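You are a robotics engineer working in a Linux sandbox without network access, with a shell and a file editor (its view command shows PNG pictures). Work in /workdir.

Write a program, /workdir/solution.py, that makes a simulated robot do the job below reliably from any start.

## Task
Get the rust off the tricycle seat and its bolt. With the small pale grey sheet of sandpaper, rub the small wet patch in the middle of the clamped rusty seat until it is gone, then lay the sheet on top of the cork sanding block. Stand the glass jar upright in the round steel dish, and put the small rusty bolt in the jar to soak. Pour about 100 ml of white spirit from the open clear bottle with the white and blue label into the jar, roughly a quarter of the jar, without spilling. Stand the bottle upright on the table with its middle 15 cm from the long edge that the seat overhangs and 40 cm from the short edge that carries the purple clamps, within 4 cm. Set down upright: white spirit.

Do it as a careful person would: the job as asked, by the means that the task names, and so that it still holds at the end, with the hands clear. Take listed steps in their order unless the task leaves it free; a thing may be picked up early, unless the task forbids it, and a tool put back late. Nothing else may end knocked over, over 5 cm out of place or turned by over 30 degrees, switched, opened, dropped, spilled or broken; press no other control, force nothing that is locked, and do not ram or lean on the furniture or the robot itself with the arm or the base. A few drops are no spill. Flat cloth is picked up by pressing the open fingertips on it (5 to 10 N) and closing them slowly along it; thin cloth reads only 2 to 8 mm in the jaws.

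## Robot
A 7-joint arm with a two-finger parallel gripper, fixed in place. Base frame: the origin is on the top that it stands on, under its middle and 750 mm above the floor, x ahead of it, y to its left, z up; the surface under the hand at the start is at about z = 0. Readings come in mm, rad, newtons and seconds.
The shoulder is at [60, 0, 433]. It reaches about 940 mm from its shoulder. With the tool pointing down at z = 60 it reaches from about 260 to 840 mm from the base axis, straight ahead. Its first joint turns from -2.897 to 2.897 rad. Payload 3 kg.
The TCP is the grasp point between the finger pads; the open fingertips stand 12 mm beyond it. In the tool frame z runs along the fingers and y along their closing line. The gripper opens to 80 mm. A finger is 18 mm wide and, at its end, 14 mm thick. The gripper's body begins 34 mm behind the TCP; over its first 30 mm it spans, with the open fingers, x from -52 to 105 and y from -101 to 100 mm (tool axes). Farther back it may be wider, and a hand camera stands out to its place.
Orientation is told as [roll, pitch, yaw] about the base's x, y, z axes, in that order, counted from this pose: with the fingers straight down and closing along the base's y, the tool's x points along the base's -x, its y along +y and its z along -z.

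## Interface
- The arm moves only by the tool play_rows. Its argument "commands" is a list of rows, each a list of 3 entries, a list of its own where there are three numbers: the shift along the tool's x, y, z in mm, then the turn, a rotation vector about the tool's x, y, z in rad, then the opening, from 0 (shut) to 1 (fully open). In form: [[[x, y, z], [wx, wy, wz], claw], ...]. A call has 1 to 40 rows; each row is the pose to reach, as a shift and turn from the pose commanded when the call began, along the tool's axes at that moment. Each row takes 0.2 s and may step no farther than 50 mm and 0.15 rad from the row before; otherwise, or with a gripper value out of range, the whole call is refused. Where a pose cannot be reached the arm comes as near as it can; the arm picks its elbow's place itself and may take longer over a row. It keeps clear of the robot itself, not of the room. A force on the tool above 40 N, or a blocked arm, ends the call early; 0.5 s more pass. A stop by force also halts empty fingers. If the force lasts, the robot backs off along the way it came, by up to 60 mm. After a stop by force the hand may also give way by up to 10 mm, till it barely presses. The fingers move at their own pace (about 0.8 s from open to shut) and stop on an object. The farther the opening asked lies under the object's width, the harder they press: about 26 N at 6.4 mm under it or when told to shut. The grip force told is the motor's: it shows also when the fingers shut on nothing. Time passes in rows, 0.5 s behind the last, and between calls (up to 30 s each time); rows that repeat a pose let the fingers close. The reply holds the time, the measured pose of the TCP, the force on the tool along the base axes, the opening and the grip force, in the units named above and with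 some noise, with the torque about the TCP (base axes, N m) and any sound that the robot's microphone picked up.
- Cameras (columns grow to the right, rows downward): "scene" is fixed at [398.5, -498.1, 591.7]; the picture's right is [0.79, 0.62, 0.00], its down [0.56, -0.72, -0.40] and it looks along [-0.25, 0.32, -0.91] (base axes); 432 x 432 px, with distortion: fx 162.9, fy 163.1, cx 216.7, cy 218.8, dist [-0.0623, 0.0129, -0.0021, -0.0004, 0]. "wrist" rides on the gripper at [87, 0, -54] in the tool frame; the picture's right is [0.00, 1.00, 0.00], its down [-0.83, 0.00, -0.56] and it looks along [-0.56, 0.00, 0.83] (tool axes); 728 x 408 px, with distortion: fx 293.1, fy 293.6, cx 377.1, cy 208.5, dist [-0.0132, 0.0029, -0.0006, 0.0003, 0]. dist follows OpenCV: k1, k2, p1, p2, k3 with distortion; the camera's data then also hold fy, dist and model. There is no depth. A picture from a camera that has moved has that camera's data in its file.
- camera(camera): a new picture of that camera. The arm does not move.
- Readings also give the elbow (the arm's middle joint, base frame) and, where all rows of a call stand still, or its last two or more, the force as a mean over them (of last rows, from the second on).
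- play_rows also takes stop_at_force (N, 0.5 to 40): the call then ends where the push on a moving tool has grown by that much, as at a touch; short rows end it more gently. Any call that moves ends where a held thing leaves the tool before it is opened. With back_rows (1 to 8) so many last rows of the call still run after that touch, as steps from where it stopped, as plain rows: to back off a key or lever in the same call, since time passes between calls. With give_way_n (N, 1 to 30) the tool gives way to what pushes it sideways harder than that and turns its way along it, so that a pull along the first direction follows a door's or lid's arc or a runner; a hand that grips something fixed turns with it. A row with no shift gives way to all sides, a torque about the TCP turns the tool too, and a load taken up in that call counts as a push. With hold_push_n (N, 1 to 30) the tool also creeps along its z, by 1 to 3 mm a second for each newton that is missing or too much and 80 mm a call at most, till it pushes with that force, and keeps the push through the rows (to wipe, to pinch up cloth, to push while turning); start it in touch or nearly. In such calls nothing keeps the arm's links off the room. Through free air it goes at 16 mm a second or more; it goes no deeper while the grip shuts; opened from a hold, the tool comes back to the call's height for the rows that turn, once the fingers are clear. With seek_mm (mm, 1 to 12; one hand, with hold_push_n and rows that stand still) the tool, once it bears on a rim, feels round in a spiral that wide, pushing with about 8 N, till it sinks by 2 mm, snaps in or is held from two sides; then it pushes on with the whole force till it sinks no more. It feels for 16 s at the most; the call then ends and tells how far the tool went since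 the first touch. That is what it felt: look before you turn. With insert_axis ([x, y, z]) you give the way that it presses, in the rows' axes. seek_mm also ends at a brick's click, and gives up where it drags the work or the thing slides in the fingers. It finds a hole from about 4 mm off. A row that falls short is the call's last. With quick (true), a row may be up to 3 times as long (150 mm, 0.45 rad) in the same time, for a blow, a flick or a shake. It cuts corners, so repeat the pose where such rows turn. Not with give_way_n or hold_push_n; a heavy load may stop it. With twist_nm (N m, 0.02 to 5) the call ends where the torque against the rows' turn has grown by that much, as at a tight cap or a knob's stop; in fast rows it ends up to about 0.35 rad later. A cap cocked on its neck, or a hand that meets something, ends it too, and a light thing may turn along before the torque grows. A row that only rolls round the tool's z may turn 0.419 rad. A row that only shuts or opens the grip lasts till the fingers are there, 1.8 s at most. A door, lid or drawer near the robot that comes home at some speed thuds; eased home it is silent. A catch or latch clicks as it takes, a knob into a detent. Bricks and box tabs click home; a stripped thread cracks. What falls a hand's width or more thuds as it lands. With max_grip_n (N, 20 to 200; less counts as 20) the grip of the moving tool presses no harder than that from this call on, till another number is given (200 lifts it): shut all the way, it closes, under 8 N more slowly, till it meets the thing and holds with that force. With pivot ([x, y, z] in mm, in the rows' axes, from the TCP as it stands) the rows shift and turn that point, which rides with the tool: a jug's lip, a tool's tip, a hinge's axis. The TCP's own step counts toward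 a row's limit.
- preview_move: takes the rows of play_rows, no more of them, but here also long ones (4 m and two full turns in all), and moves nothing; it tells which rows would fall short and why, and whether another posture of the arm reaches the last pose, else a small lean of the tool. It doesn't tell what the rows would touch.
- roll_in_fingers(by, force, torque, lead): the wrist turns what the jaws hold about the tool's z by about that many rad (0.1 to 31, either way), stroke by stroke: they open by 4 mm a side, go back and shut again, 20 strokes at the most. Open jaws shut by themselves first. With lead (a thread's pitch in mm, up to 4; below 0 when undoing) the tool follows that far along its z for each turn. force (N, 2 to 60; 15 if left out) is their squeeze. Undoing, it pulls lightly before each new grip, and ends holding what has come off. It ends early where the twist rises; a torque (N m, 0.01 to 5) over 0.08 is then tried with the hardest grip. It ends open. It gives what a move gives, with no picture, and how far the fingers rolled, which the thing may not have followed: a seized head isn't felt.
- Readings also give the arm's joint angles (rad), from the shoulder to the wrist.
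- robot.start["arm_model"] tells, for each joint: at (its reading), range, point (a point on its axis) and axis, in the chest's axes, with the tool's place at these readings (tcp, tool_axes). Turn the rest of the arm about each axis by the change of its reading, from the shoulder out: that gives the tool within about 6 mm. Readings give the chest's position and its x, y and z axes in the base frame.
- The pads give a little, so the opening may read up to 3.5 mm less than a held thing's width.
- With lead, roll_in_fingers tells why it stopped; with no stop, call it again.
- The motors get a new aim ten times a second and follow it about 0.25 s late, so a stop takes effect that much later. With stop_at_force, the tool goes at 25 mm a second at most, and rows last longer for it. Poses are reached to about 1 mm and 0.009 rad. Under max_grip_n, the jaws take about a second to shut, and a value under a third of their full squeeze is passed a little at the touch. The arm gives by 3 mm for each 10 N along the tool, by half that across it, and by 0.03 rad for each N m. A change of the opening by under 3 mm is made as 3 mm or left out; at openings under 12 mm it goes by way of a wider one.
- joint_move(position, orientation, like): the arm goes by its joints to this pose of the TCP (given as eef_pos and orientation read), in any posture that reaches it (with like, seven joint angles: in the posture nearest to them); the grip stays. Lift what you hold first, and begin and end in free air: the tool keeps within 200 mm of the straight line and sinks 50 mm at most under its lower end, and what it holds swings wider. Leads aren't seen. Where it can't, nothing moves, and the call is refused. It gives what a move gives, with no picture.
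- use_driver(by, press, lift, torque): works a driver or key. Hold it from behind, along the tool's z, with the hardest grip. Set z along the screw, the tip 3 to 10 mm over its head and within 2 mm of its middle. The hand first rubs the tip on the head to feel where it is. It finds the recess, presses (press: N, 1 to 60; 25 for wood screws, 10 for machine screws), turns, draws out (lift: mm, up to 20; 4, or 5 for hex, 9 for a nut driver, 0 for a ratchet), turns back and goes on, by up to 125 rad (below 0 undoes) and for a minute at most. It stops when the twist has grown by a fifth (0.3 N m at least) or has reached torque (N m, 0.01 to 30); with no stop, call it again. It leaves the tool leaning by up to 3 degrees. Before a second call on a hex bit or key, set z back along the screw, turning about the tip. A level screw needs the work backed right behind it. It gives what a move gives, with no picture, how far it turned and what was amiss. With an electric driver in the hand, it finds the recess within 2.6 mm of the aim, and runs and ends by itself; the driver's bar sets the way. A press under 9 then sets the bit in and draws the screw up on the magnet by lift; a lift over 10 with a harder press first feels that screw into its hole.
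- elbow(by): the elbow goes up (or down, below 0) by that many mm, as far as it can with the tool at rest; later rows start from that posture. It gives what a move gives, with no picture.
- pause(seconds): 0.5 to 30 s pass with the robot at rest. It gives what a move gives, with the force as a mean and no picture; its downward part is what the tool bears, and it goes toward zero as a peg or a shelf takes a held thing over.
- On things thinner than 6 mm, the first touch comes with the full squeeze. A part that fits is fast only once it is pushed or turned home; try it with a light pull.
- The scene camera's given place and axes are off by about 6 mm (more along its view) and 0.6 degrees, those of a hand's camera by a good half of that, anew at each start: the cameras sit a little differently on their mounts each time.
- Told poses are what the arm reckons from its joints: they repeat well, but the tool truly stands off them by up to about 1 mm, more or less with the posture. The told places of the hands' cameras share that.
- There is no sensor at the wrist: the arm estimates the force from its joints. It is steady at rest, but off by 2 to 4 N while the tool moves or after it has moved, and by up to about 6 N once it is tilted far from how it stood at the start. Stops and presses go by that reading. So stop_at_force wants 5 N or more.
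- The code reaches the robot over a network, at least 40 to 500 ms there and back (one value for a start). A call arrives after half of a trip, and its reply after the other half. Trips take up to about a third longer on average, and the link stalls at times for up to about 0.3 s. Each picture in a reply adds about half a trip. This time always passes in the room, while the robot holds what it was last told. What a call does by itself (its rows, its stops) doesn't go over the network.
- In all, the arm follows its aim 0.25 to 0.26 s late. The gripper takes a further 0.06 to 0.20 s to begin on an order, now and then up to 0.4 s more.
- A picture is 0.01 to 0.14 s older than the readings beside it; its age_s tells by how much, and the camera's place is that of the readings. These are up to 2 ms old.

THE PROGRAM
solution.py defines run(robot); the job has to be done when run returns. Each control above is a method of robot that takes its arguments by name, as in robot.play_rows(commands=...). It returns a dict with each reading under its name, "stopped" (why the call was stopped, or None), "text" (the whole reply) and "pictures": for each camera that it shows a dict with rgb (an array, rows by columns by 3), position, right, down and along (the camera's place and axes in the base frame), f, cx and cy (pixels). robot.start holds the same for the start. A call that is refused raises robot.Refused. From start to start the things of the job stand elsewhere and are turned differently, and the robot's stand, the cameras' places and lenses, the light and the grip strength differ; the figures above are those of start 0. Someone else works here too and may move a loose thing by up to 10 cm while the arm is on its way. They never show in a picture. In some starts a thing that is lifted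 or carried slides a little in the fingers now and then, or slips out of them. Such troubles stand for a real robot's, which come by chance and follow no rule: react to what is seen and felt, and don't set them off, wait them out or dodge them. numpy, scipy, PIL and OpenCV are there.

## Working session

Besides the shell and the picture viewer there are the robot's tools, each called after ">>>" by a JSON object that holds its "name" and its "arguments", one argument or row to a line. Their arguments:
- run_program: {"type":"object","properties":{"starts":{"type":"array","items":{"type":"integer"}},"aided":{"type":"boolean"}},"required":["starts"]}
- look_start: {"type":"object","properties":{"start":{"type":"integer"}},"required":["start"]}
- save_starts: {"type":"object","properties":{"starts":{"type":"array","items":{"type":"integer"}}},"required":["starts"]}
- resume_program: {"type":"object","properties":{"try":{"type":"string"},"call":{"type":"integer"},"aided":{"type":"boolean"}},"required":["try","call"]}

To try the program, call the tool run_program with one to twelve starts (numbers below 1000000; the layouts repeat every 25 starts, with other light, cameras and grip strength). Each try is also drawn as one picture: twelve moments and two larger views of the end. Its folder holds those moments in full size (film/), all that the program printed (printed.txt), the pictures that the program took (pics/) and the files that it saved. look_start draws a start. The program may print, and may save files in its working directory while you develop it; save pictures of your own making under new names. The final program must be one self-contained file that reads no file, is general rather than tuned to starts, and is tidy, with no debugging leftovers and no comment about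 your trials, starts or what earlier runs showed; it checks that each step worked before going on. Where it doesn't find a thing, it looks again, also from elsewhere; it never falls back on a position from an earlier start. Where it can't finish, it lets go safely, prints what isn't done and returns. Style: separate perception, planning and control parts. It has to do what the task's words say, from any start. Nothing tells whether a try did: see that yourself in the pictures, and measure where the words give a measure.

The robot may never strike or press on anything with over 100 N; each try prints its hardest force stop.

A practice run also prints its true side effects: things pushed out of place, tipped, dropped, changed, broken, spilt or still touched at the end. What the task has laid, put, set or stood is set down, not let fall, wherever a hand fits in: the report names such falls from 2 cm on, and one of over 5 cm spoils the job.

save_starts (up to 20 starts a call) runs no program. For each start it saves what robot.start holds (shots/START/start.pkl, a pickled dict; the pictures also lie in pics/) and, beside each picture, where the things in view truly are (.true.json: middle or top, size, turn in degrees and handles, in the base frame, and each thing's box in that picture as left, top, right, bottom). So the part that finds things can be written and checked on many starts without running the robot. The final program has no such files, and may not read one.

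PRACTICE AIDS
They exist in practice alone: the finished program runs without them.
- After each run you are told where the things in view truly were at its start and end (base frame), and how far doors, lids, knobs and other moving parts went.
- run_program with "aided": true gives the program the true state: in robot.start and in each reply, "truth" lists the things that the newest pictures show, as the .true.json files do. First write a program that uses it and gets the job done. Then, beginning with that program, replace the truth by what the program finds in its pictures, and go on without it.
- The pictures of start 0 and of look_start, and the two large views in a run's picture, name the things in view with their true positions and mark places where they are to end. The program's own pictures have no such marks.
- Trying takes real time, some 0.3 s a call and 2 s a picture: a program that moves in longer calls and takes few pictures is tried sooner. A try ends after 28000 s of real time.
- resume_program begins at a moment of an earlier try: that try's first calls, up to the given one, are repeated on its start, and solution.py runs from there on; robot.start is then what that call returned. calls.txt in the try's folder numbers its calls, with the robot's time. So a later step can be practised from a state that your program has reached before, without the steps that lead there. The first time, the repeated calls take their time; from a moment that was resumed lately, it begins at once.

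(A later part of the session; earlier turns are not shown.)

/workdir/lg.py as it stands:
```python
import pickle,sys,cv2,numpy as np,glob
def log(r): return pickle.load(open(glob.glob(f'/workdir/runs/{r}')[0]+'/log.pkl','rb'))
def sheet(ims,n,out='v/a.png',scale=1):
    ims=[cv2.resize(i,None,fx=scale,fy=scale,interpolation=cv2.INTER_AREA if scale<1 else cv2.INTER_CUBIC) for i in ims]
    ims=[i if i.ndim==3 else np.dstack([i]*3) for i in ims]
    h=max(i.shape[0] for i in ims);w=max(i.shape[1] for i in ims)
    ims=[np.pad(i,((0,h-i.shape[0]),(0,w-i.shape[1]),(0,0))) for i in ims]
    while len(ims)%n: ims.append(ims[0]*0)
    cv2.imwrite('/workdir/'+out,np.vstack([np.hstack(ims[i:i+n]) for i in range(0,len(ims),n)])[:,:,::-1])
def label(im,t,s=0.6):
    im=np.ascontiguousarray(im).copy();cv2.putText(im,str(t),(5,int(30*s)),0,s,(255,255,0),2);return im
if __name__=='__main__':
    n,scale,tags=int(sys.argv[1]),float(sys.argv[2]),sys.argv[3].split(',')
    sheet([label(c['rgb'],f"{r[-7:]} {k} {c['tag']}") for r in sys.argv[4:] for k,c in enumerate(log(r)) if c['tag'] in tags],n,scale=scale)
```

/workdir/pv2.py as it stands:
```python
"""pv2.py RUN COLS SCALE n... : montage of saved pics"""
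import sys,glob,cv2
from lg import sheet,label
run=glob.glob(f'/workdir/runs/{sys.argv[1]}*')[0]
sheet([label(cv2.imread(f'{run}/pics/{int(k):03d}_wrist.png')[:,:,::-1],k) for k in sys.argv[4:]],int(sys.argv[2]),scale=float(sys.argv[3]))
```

View /workdir/v/ver095.png

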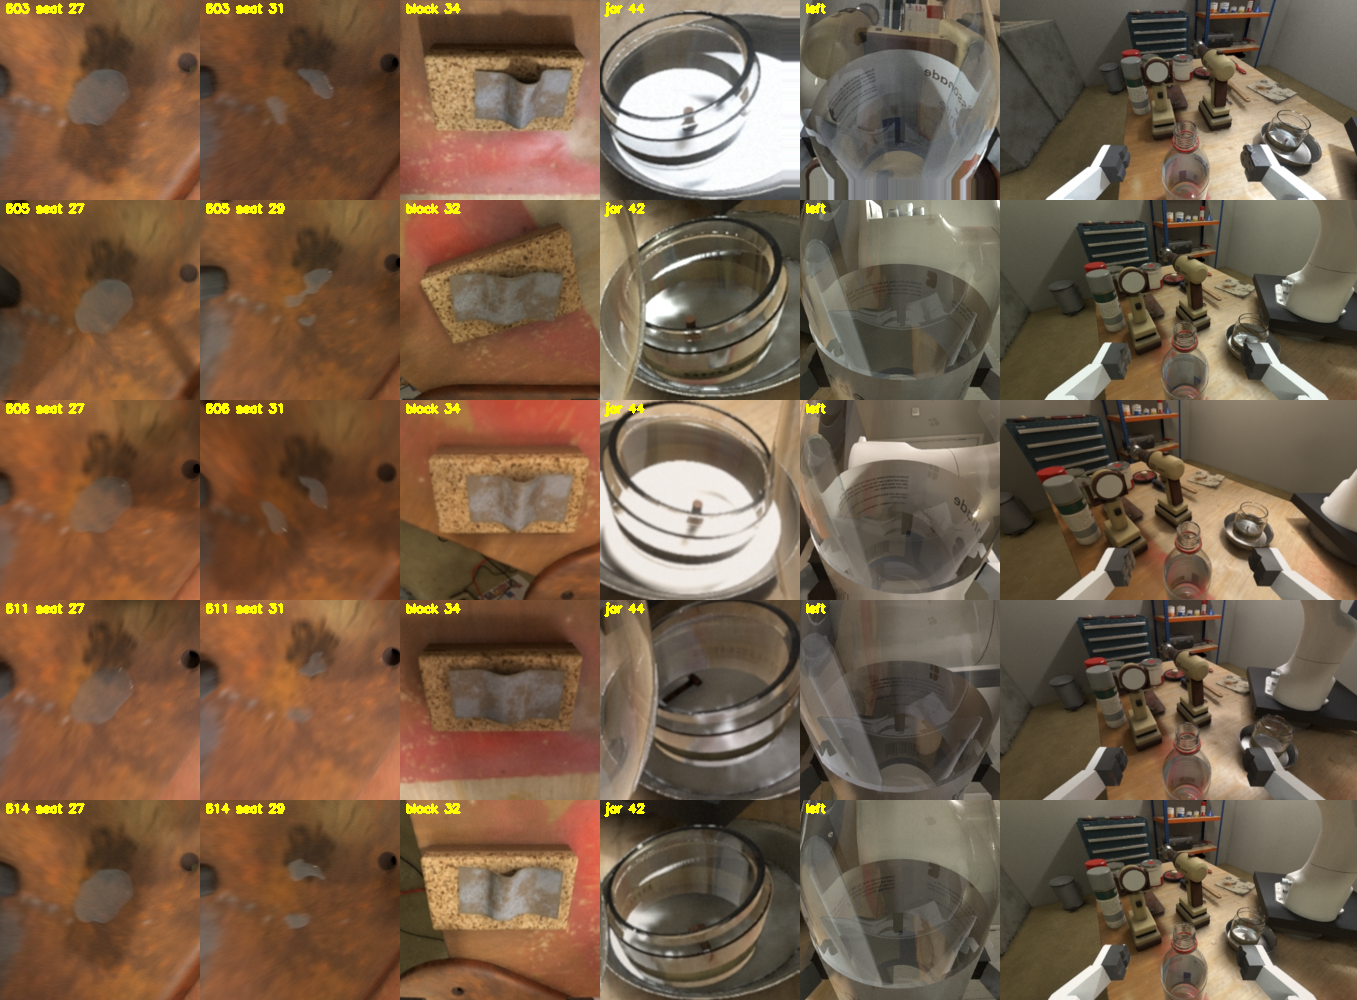

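>>> {"name": "run_program", "arguments": {
  "starts": [616,618,619,622,624]
}}

```text
start 616: the program ran to its end; ended at 576 s after 199 calls; force stops 0; side effects: none; picture: runs/096_start616/film.png
truly, at the start (base frame, mm): sandpaper middle [380.0, 270.0, 1.0], its own corners [[352.0, 307.0, 0.0], [371.0, 225.0, 0.0], [408.0, 233.0, 0.0], [389.0, 315.0, 0.0]], 100% lying open; sanding block middle [583.0, 276.0, 15.0], turned 58.0 degrees; glass jar middle [193.0, 482.0, 50.0], turned -130.0 degrees; steel parts dish middle [190.0, 283.0, 21.0], turned -166.0 degrees; rusty bolt middle [438.0, 314.0, 15.0], turned 91.0 degrees; white spirit bottle middle [579.0, 112.0, 122.0], turned -113.0 degrees; work table top [380.0, -170.0, 0.0], turned -90.0 degrees; lamp head middle [515.0, -91.0, 218.0], turned to 0.0 degrees (shut -30.0, open 30.0); lamp button middle [516.0, -74.0, 145.0], slid to -0.0 (shut 0.0, open 4.0); work lamp middle [515.0, -98.0, 142.0], turned 88.0 degrees; cordless drill middle [330.0, -118.0, 146.0], turned -90.0 degrees; grey primer can cap middle [588.0, -205.0, 186.0], turned -80.0 degrees; battery pack middle [515.0, -98.0, 28.0], turned 88.0 degrees; cordless drill wire brush middle [330.0, -263.0, 202.0], turned to 0.0 degrees (shut 0.0, open 360.0); red paint can cap middle [592.0, -290.0, 186.0], turned -105.0 degrees; grey primer spray can middle [588.0, -205.0, 90.0], turned -80.0 degrees
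truly, at the end (base frame, mm): sandpaper middle [575.0, 268.0, 34.0], its own corners [[574.0, 226.0, 30.0], [610.0, 290.0, 33.0], [577.0, 309.0, 34.0], [541.0, 245.0, 30.0]], 98% lying open; sanding block middle [582.0, 275.0, 15.0], turned 58.0 degrees; glass jar middle [189.0, 284.0, 64.0], turned 173.0 degrees; steel parts dish middle [190.0, 283.0, 21.0], turned -166.0 degrees; white spirit bottle middle [499.0, 152.0, 122.0], turned -157.0 degrees; work table top [380.0, -170.0, 0.0], turned -90.0 degrees; lamp head middle [515.0, -91.0, 218.0], turned to 0.0 degrees (shut -30.0, open 30.0); lamp button middle [516.0, -74.0, 145.0], slid to -0.0 (shut 0.0, open 4.0); cordless drill gear slider middle [330.0, -108.0, 238.0], slid to 0.0 (shut 0.0, open 14.0); work lamp middle [515.0, -98.0, 142.0], turned 88.0 degrees; cordless drill reversing slider middle [333.0, -99.0, 158.0], slid to 0.0 (shut 0.0, open 6.0); tricycle seat middle [594.0, 450.0, 8.0], turned -90.0 degrees; cordless drill middle [330.0, -118.0, 146.0], turned -90.0 degrees; battery pack middle [515.0, -98.0, 28.0], turned 88.0 degrees; battery pack middle [330.0, -90.0, 28.0], turned -90.0 degrees; side bar clamp middle [467.0, 545.0, -112.0], turned -77.0 degrees
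truly, parts that move: lamp head turns from -30 (shut) to 30 (open) degrees: 0 at the start, 0 to 0 on the way, 0 at the end; lamp button slides from 0 (shut) to 4 (open) mm: -0 at the start, -0 to -0 on the way, -0 at the end; cordless drill wire brush turns from 0 (shut) to 360 (open) degrees: 0 at the start, 0 to 0 on the way, 0 at the end; cordless drill gear slider slides from 0 (shut) to 14 (open) mm: 0 at the start, 0 to 0 on the way, 0 at the end; cordless drill reversing slider slides from 0 (shut) to 6 (open) mm: 0 at the start, 0 to 0 on the way, 0 at the end; cordless drill trigger slides from 0 (shut) to 9 (open) mm: -0 at the start, -0 to -0 on the way, -0 at the end; side clamp release lever turns from 0 (shut) to 12 (open) degrees: -0 at the start, -0 to -0 on the way, -0 at the end; corner clamp release lever turns from 0 (shut) to 12 (open) degrees: -0 at the start, -0 to -0 on the way, -0 at the end
All steps are carried out.
Left on the seat: wet spots that the soaked sheet does not take up, about 18% of the patch's area.

start 618: the program ran to its end; ended at 525 s after 179 calls; force stops 0; side effects: none; picture: runs/096_start618/film.png
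truly, at the start (base frame, mm): sandpaper middle [380.0, 270.0, 1.0], its own corners [[352.0, 307.0, 0.0], [371.0, 225.0, 0.0], [408.0, 233.0, 0.0], [389.0, 315.0, 0.0]], 100% lying open; sanding block middle [608.0, 259.0, 15.0], turned -113.0 degrees; glass jar middle [267.0, 430.0, 50.0], turned 8.0 degrees; steel parts dish middle [187.0, 169.0, 21.0], turned 94.0 degrees; white spirit bottle middle [533.0, 110.0, 122.0], turned -97.0 degrees; work table top [380.0, -170.0, 0.0], turned -90.0 degrees; lamp head middle [515.0, -91.0, 218.0], turned to 0.0 degrees (shut -30.0, open 30.0); cordless drill gear slider middle [330.0, -108.0, 238.0], slid to 0.0 (shut 0.0, open 14.0); lamp button middle [516.0, -74.0, 145.0], slid to -0.0 (shut 0.0, open 4.0); cordless drill middle [330.0, -118.0, 146.0], turned -90.0 degrees; work lamp middle [515.0, -98.0, 142.0], turned 88.0 degrees; grey primer can cap middle [588.0, -205.0, 186.0], turned -80.0 degrees; battery pack middle [515.0, -98.0, 28.0], turned 88.0 degrees; battery pack middle [330.0, -90.0, 28.0], turned -90.0 degrees
truly, at the end (base frame, mm): glass jar middle [201.0, 170.0, 64.0], turned 67.0 degrees; steel parts dish middle [187.0, 169.0, 21.0], turned 94.0 degrees; white spirit bottle middle [501.0, 152.0, 122.0], turned -142.0 degrees; work table top [380.0, -170.0, 0.0], turned -90.0 degrees; lamp head middle [515.0, -91.0, 218.0], turned to 0.0 degrees (shut -30.0, open 30.0); lamp button middle [516.0, -74.0, 145.0], slid to -0.0 (shut 0.0, open 4.0); work lamp middle [515.0, -98.0, 142.0], turned 88.0 degrees; tricycle seat middle [594.0, 450.0, 8.0], turned -90.0 degrees; cordless drill gear slider middle [330.0, -108.0, 238.0], slid to 0.0 (shut 0.0, open 14.0); cordless drill reversing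 slider middle [333.0, -99.0, 158.0], slid to 0.0 (shut 0.0, open 6.0); cordless drill middle [330.0, -118.0, 146.0], turned -90.0 degrees; battery pack middle [515.0, -98.0, 28.0], turned 88.0 degrees; grey primer can cap middle [588.0, -205.0, 186.0], turned -80.0 degrees
truly, parts that move: lamp head turns from -30 (shut) to 30 (open) degrees: 0 at the start, 0 to 0 on the way, 0 at the end; cordless drill gear slider slides from 0 (shut) to 14 (open) mm: 0 at the start, 0 to 0 on the way, 0 at the end; lamp button slides from 0 (shut) to 4 (open) mm: -0 at the start, -0 to -0 on the way, -0 at the end; cordless drill reversing slider slides from 0 (shut) to 6 (open) mm: 0 at the start, 0 to 0 on the way, 0 at the end; cordless drill wire brush turns from 0 (shut) to 360 (open) degrees: 0 at the start, 0 to 0 on the way, 0 at the end; side clamp release lever turns from 0 (shut) to 12 (open) degrees: -0 at the start, -0 to -0 on the way, -0 at the end; corner clamp release lever turns from 0 (shut) to 12 (open) degrees: -0 at the start, -0 to -0 on the way, -0 at the end; side clamp jaw slides from 0 (shut) to 195 (open) mm: 45.6 at the start, 45.6 to 45.6 on the way, 45.6 at the end
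All steps are carried out.
Left on the seat: wet spots that the soaked sheet does not take up, about 34% of the patch's area.

start 619: the program ran to its end; ended at 535 s after 191 calls; force stops 0; side effects: none; picture: runs/096_start619/film.png
truly, at the start (base frame, mm): sandpaper middle [380.0, 270.0, 1.0], its own corners [[352.0, 307.0, 0.0], [371.0, 225.0, 0.0], [408.0, 233.0, 0.0], [389.0, 315.0, 0.0]], 100% lying open; sanding block middle [501.0, 259.0, 15.0], turned -169.0 degrees; glass jar middle [106.0, 300.0, 50.0], turned -169.0 degrees; steel parts dish middle [312.0, 103.0, 21.0], turned 39.0 degrees; rusty bolt middle [183.0, 300.0, 15.0], turned -121.0 degrees; white spirit bottle middle [510.0, 73.0, 122.0], turned -161.0 degrees; work table top [380.0, -170.0, 0.0], turned -90.0 degrees
truly, at the end (base frame, mm): glass jar middle [313.0, 99.0, 64.0], turned 138.0 degrees; steel parts dish middle [312.0, 103.0, 21.0], turned 39.0 degrees; white spirit bottle middle [503.0, 153.0, 122.0], turned -160.0 degrees; work table top [380.0, -170.0, 0.0], turned -90.0 degrees; lamp head middle [515.0, -91.0, 218.0], turned to 0.0 degrees (shut -30.0, open 30.0); lamp button middle [516.0, -74.0, 145.0], slid to -0.0 (shut 0.0, open 4.0); work lamp middle [515.0, -98.0, 142.0], turned 88.0 degrees; tricycle seat middle [594.0, 450.0, 8.0], turned -90.0 degrees; cordless drill gear slider middle [330.0, -108.0, 238.0], slid to 0.0 (shut 0.0, open 14.0); cordless drill reversing slider middle [333.0, -99.0, 158.0], slid to 0.0 (shut 0.0, open 6.0); cordless drill middle [330.0, -118.0, 146.0], turned -90.0 degrees; battery pack middle [515.0, -98.0, 28.0], turned 88.0 degrees; grey primer can cap middle [588.0, -205.0, 186.0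], turned -80.0 degrees; side bar clamp middle [467.0, 545.0, -112.0], turned -77.0 degrees
truly, parts that move: cordless drill gear slider slides from 0 (shut) to 14 (open) mm: 0 at the start, 0 to 0 on the way, 0 at the end; lamp head turns from -30 (shut) to 30 (open) degrees: 0 at the start, 0 to 0 on the way, 0 at the end; lamp button slides from 0 (shut) to 4 (open) mm: -0 at the start, -0 to -0 on the way, -0 at the end; cordless drill reversing slider slides from 0 (shut) to 6 (open) mm: 0 at the start, 0 to 0 on the way, 0 at the end; cordless drill wire brush turns from 0 (shut) to 360 (open) degrees: 0 at the start, 0 to 0 on the way, 0 at the end; side clamp release lever turns from 0 (shut) to 12 (open) degrees: -0 at the start, -0 to -0 on the way, -0 at the end; corner clamp release lever turns from 0 (shut) to 12 (open) degrees: -0 at the start, -0 to -0 on the way, -0 at the end; side clamp jaw slides from 0 (shut) to 195 (open) mm: 45.6 at the start, 45.6 to 45.6 on the way, 45.6 at the end
All steps are carried out.
Left on the seat: wet spots that the soaked sheet does not take up, about 20% of the patch's area.

start 622: the program ran to its end; ended at 571 s after 180 calls; force stops 0; side effects: none; picture: runs/096_start622/film.png
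truly, at the start (base frame, mm): sandpaper middle [380.0, 270.0, 1.0], its own corners [[352.0, 307.0, 0.0], [371.0, 225.0, 0.0], [408.0, 233.0, 0.0], [389.0, 315.0, 0.0]], 100% lying open; sanding block middle [598.0, 291.0, 15.0], turned 20.0 degrees; glass jar middle [134.0, 421.0, 50.0], turned -6.0 degrees; steel parts dish middle [197.0, 250.0, 21.0], turned -2.0 degrees; rusty bolt middle [319.0, 316.0, 15.0], turned -110.0 degrees; white spirit bottle middle [591.0, 72.0, 122.0], turned 29.0 degrees; work table top [380.0, -170.0, 0.0], turned -90.0 degrees
truly, at the end (base frame, mm): sanding block middle [596.0, 290.0, 15.0], turned 20.0 degrees; glass jar middle [190.0, 262.0, 64.0], turned -57.0 degrees; steel parts dish middle [197.0, 250.0, 21.0], turned -2.0 degrees; white spirit bottle middle [499.0, 155.0, 122.0], turned -15.0 degrees; work table top [380.0, -170.0, 0.0], turned -90.0 degrees; lamp head middle [515.0, -91.0, 218.0], turned to 0.0 degrees (shut -30.0, open 30.0); lamp button middle [516.0, -74.0, 145.0], slid to -0.0 (shut 0.0, open 4.0); work lamp middle [515.0, -98.0, 142.0], turned 88.0 degrees; tricycle seat middle [594.0, 450.0, 8.0], turned -90.0 degrees; cordless drill gear slider middle [330.0, -108.0, 238.0], slid to 0.0 (shut 0.0, open 14.0); cordless drill reversing slider middle [333.0, -99.0, 158.0], slid to 0.0 (shut 0.0, open 6.0); cordless drill middle [330.0, -118.0, 146.0], turned -90.0 degrees; battery pack middle [515.0, -98.0, 28.0], turned 88.0 degrees; side bar clamp middle [467.0, 545.0, -112.0], turned -77.0 degrees; battery pack middle [330.0, -90.0, 28.0], turned -90.0 degrees
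truly, parts that move: lamp head turns from -30 (shut) to 30 (open) degrees: 0 at the start, 0 to 0 on the way, 0 at the end; lamp button slides from 0 (shut) to 4 (open) mm: -0 at the start, -0 to -0 on the way, -0 at the end; cordless drill reversing slider slides from 0 (shut) to 6 (open) mm: 0 at the start, 0 to 0 on the way, 0 at the end; side clamp release lever turns from 0 (shut) to 12 (open) degrees: -0 at the start, -0 to -0 on the way, -0 at the end; corner clamp release lever turns from 0 (shut) to 12 (open) degrees: -0 at the start, -0 to -0 on the way, -0 at the end; side clamp jaw slides from 0 (shut) to 195 (open) mm: 45.6 at the start, 45.6 to 45.6 on the way, 45.6 at the end; corner clamp jaw slides from 0 (shut) to 195 (open) mm: 45.6 at the start, 45.6 to 45.6 on the way, 45.6 at the end; side clamp trigger turns from 0 (shut) to 17 (open) degrees: -0 at the start, -0 to -0 on the way, -0 at the end
All steps are carried out.
Left on the seat: wet spots that the soaked sheet does not take up, about 48% of the patch's area.

start 624: the program ran to its end; ended at 580 s after 205 calls; force stops 0; side effects: none; picture: runs/096_start624/film.png
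truly, at the start (base frame, mm): sandpaper middle [220.0, -380.0, 1.0], its own corners [[257.0, -352.0, 0.0], [175.0, -371.0, 0.0], [183.0, -408.0, 0.0], [265.0, -389.0, 0.0]], 100% lying open; sanding block middle [204.0, -504.0, 15.0], turned 96.0 degrees; glass jar middle [450.0, -92.0, 50.0], turned -132.0 degrees; steel parts dish middle [50.0, -349.0, 21.0], turned 175.0 degrees; white spirit bottle middle [58.0, -534.0, 122.0], turned -82.0 degrees; work table top [-220.0, -380.0, 0.0], turned 180.0 degrees; lamp head middle [-141.0, -515.0, 218.0], turned to 0.0 degrees (shut -30.0, open 30.0); cordless drill gear slider middle [-158.0, -330.0, 238.0], slid to 0.0 (shut 0.0, open 14.0)
truly, at the end (base frame, mm): sandpaper middle [213.0, -503.0, 34.0], its own corners [[235.0, -537.0, 34.0], [230.0, -464.0, 32.0], [192.0, -466.0, 31.0], [198.0, -542.0, 34.0]], 99% lying open; sanding block middle [204.0, -502.0, 15.0], turned 96.0 degrees; glass jar middle [41.0, -366.0, 64.0], turned 82.0 degrees; steel parts dish middle [50.0, -349.0, 21.0], turned 175.0 degrees; white spirit bottle middle [101.0, -504.0, 122.0], turned -67.0 degrees; work table top [-220.0, -380.0, 0.0], turned 180.0 degrees; lamp head middle [-141.0, -515.0, 218.0], turned to 0.0 degrees (shut -30.0, open 30.0); lamp button middle [-124.0, -516.0, 145.0], slid to -0.0 (shut 0.0, open 4.0); work lamp middle [-148.0, -515.0, 142.0], turned -2.0 degrees; tricycle seat middle [400.0, -594.0, 8.0], turned 180.0 degrees; cordless drill gear slider middle [-158.0, -330.0, 238.0], slid to 0.0 (shut 0.0, open 14.0); cordless drill reversing slider middle [-149.0, -333.0, 158.0], slid to 0.0 (shut 0.0, open 6.0); cordless drill middle [-168.0, -330.0, 146.0], turned 180.0 degrees; battery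 pack middle [-148.0, -515.0, 28.0], turned -2.0 degrees; battery pack middle [-140.0, -330.0, 28.0], turned 180.0 degrees
truly, parts that move: lamp head turns from -30 (shut) to 30 (open) degrees: 0 at the start, 0 to 0 on the way, 0 at the end; cordless drill gear slider slides from 0 (shut) to 14 (open) mm: 0 at the start, 0 to 0 on the way, 0 at the end; cordless drill wire brush turns from 0 (shut) to 360 (open) degrees: 0 at the start, 0 to 0 on the way, 0 at the end; side clamp release lever turns from 0 (shut) to 12 (open) degrees: -0 at the start, -0 to -0 on the way, -0 at the end; corner clamp release lever turns from 0 (shut) to 12 (open) degrees: -0 at the start, -0 to -0 on the way, -0 at the end; side clamp jaw slides from 0 (shut) to 195 (open) mm: 45.6 at the start, 45.6 to 45.6 on the way, 45.6 at the end; corner clamp jaw slides from 0 (shut) to 195 (open) mm: 45.6 at the start, 45.6 to 45.6 on the way, 45.6 at the end; side clamp trigger turns from 0 (shut) to 17 (open) degrees: -0 at the start, -0 to -0 on the way, -0 at the end
Trouble: the jar is not in the fingers
All steps are carried out.
Left on the seat: wet spots that the soaked sheet does not take up, about 42% of the patch's area.
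```

```bash
cd /workdir && export OMP_NUM_THREADS=1 OPENBLAS_NUM_THREADS=1; python ver.py 096 && cp v/a.png v/ver096.png; ls runs/096_start624/pics | grep png | sed 's/_wrist.png//' | tr '\n' ' '; echo; sed -n 88,125p runs/096_start624/calls.txt | tr '\n' ';'; cmp solution.py old/sol_092.py && echo same
```

```text
616 goal [500. 150.] 137.5(1.2) -> 40.0(1.0) poured 97.5 rounds 3
618 goal [500. 150.] 140.0(1.1) -> 42.5(1.2) poured 97.5 rounds 2
619 goal [500. 150.] 140.0(1.2) -> 45.0(1.3) poured 95.0 rounds 3
622 goal [500. 150.] 135.0(1.1) -> 37.5(1.2) poured 97.5 rounds 2
624 goal [ 100. -500.] 137.5(0.9) -> 35.0(0.9) poured 102.5 rounds 3
000_scene.png 000 002 005 007 009 012 014 017 019 022 024 027 029 032 034 037 039 042 044 046 049 054 056 061 063 066 068 071 073 078 096 099 106 107 111 121 125 130 133 140 143 151 159 164 166 176 181 184 187 190 197 200 204 210 213 217 223 226 229 238 
88 305.0 s play_rows;89 305.2 s camera;90 307.2 s play_rows;91 309.3 s play_rows;92 310.7 s play_rows;93 311.9 s play_rows;94 313.3 s play_rows;95 315.2 s play_rows;96 316.9 s play_rows;97 320.0 s play_rows;98 320.2 s camera;99 324.4 s play_rows;100 340.8 s play_rows;101 341.0 s camera;102 343.0 s play_rows;103 345.1 s play_rows;104 346.4 s play_rows;105 347.9 s play_rows;106 348.2 s camera;107 349.9 s play_rows;108 356.7 s play_rows;109 356.9 s camera;110 359.5 s play_rows;111 364.1 s play_rows;112 365.6 s play_rows;113 367.1 s play_rows;114 368.8 s play_rows;115 369.0 s camera;116 370.4 s play_rows;117 374.0 s play_rows;118 374.2 s camera;119 377.2 s play_rows;120 379.1 s play_rows;121 380.6 s play_rows;122 381.7 s play_rows;123 383.6 s play_rows;124 387.2 s play_rows;125 387.4 s camera;same
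```

View /workdir/v/ver096.png

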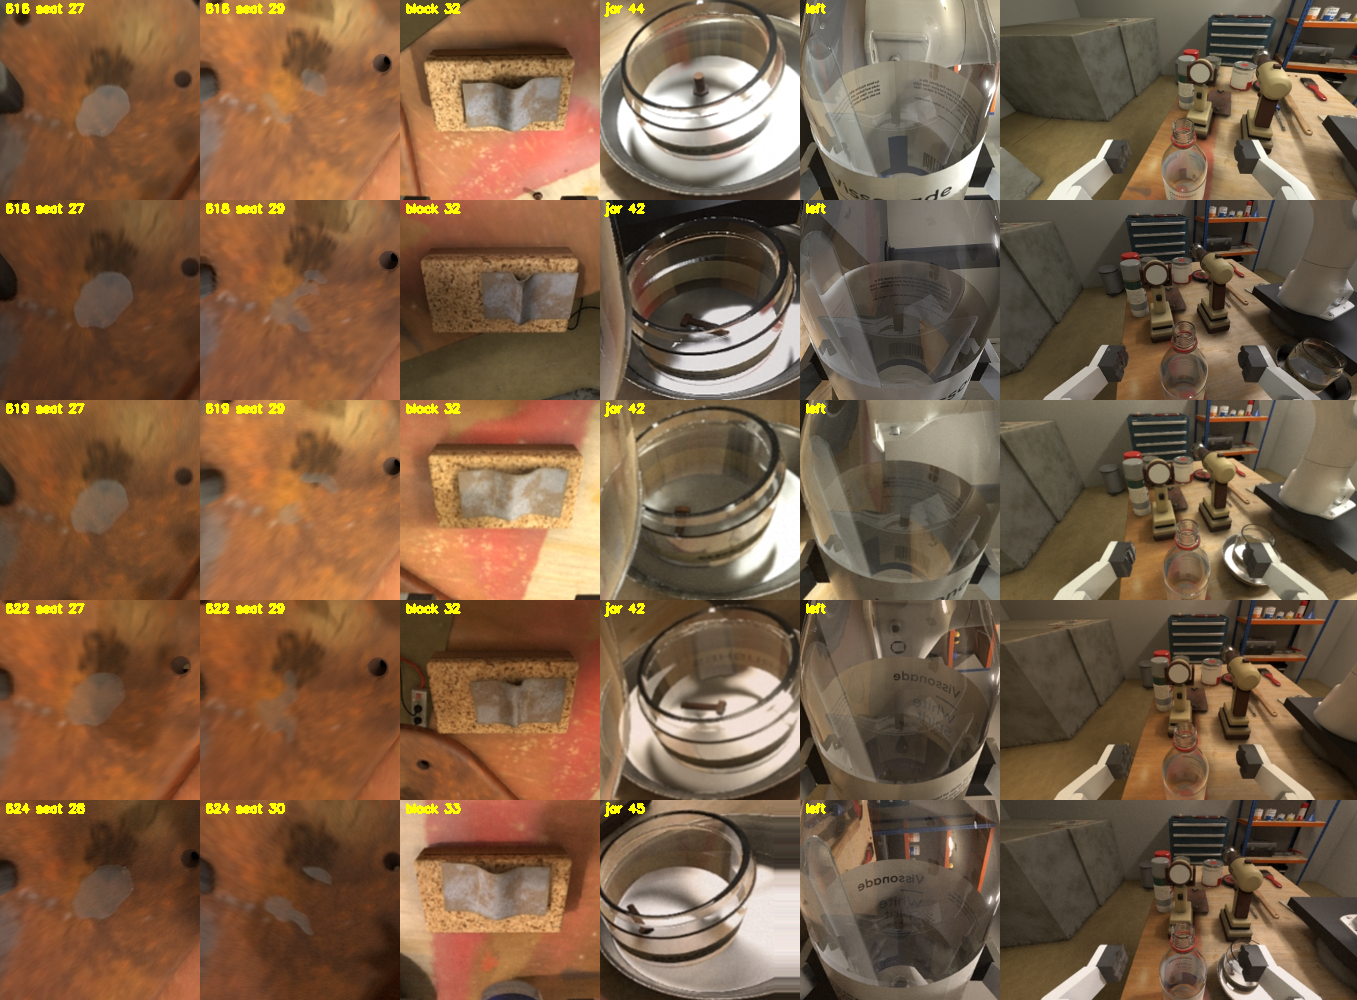

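```bash
cd /workdir && export OMP_NUM_THREADS=1 OPENBLAS_NUM_THREADS=1 && for r in 567 582; do ls runs/092_start$r/pics | grep png | sed 's/_wrist.png//' | tr '\n' ' '; echo; done; sed -n 82,112p runs/092_start567/calls.txt | tr '\n' ';'; echo; grep -n "not under the bottle" -B14 -A3 src/t_job.py
```

```text
000_scene.png 000 003 005 008 010 013 015 017 020 025 027 033 035 038 040 043 045 048 050 052 055 059 062 066 069 071 073 076 080 086 093 099 103 123 125 132 133 137 149 155 160 163 171 174 182 189 195 197 207 211 214 218 221 227 230 234 241 244 248 254 257 260 269 
000_scene.png 000 002 005 007 010 012 015 017 020 023 025 028 030 033 035 038 040 043 045 047 050 052 055 059 062 064 066 071 075 094 096 103 104 109 114 118 125 129 136 144 150 152 162 175 177 181 184 195 199 203 206 209 216 219 222 230 233 236 243 246 249 259 
82 251.3 s camera;83 265.2 s play_rows;84 267.9 s play_rows;85 271.7 s play_rows;86 273.6 s play_rows;87 279.0 s play_rows;88 280.3 s play_rows;89 283.1 s play_rows;90 290.6 s play_rows;91 298.2 s play_rows;92 305.7 s play_rows;93 313.2 s play_rows;94 315.0 s play_rows;95 317.6 s play_rows;96 321.8 s joint_move;97 324.1 s play_rows;98 324.4 s camera;99 328.0 s play_rows;100 328.2 s camera;101 331.4 s play_rows;102 335.1 s play_rows;103 340.4 s play_rows;104 341.8 s play_rows;105 343.5 s play_rows;106 343.8 s camera;107 345.1 s camera;108 365.3 s play_rows;109 383.6 s play_rows;110 383.8 s camera;111 386.0 s play_rows;112 388.1 s play_rows;
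354-        return [*pour, hold.put(spot, scene.obstacles("bottle"))]
355-
356-    def check_jar(self, hold):
357-        """Makes sure that the jar is still under the bottle, if the arm has room for a glance."""
358-        jar = self.scene.things["jar"]
359-        with suppress(NoWay):
360-            _, (_, aside, back) = self.scout.go([[hold.glance(self.arm.pose, jar, self.scout.obstacles())]])
361-            self.arm.move(aside, **hold.PACE)
362-            view = self.scout.view()
363-            hold.refit(view)
364-            seen = self.scene.look_for("jar", view, jar.place, hold.NAME)
365-            self.arm.move(back, **hold.PACE)
366-            if seen is None or np.linalg.norm(seen.place - jar.place) > 12:
367-                self.scene.unsure |= {"dish", "jar"}
368:                raise Trouble("the jar is not under the bottle")
369-
370-    def pour(self):
371-        if not self.scene.jar_in_dish:
```

```bash
cd /workdir && export OMP_NUM_THREADS=1 OPENBLAS_NUM_THREADS=1 && sed -n 112,128p runs/092_start567/calls.txt | tr '\n' ';'; echo; python pv2.py 096_start624 4 0.5 111 121 125 130 && cp v/a.png v/b1.png && python pv2.py 092_start567 4 0.5 137 149 155 160 && cp v/a.png v/b2.png && python pv2.py 092_start582 4 0.5 144 162 175 195 && python -c "
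import cv2,numpy as np
cv2.imwrite('v/a.png',np.vstack([cv2.imread(f'v/{n}.png') for n in ('b1','b2','a')]))"
```

```text
112 388.1 s play_rows;113 389.5 s play_rows;114 390.7 s play_rows;115 392.1 s play_rows;116 394.1 s play_rows;117 395.9 s play_rows;118 398.4 s play_rows;119 403.5 s joint_move;120 405.5 s play_rows;121 405.7 s camera;122 407.7 s play_rows;123 424.7 s play_rows;124 430.1 s play_rows;125 430.4 s camera;126 432.4 s play_rows;127 434.5 s play_rows;128 435.9 s play_rows;
```

View /workdir/v/a.png

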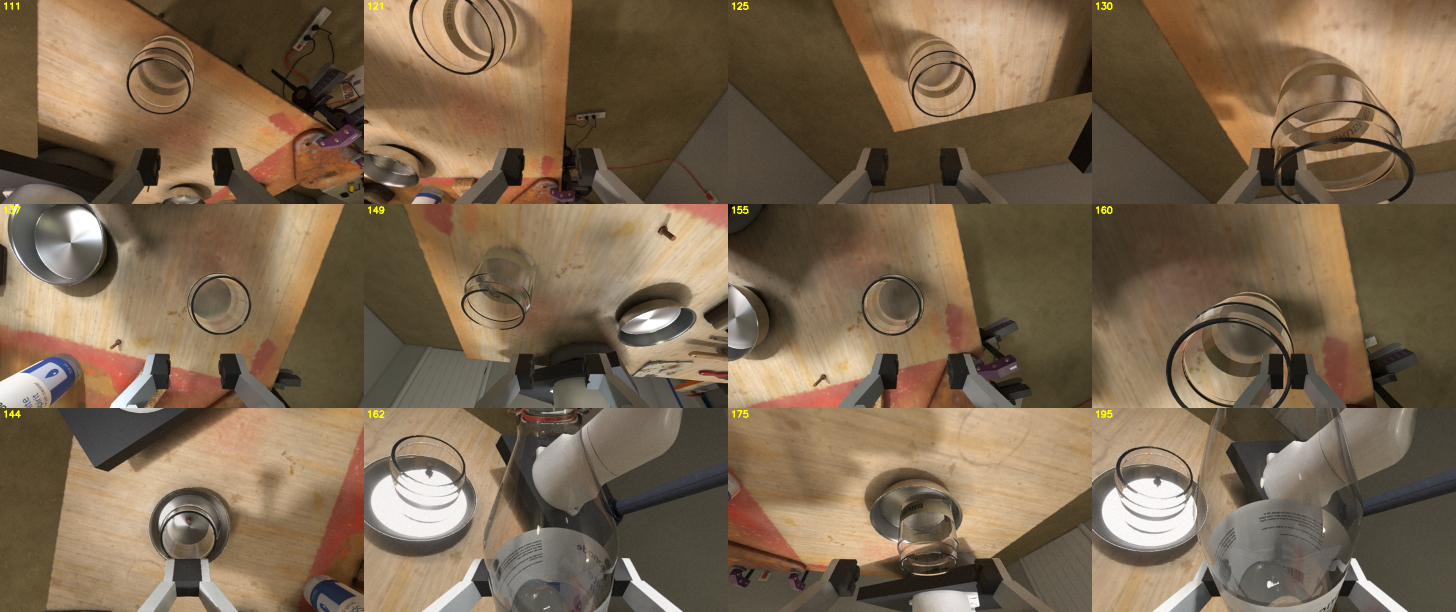

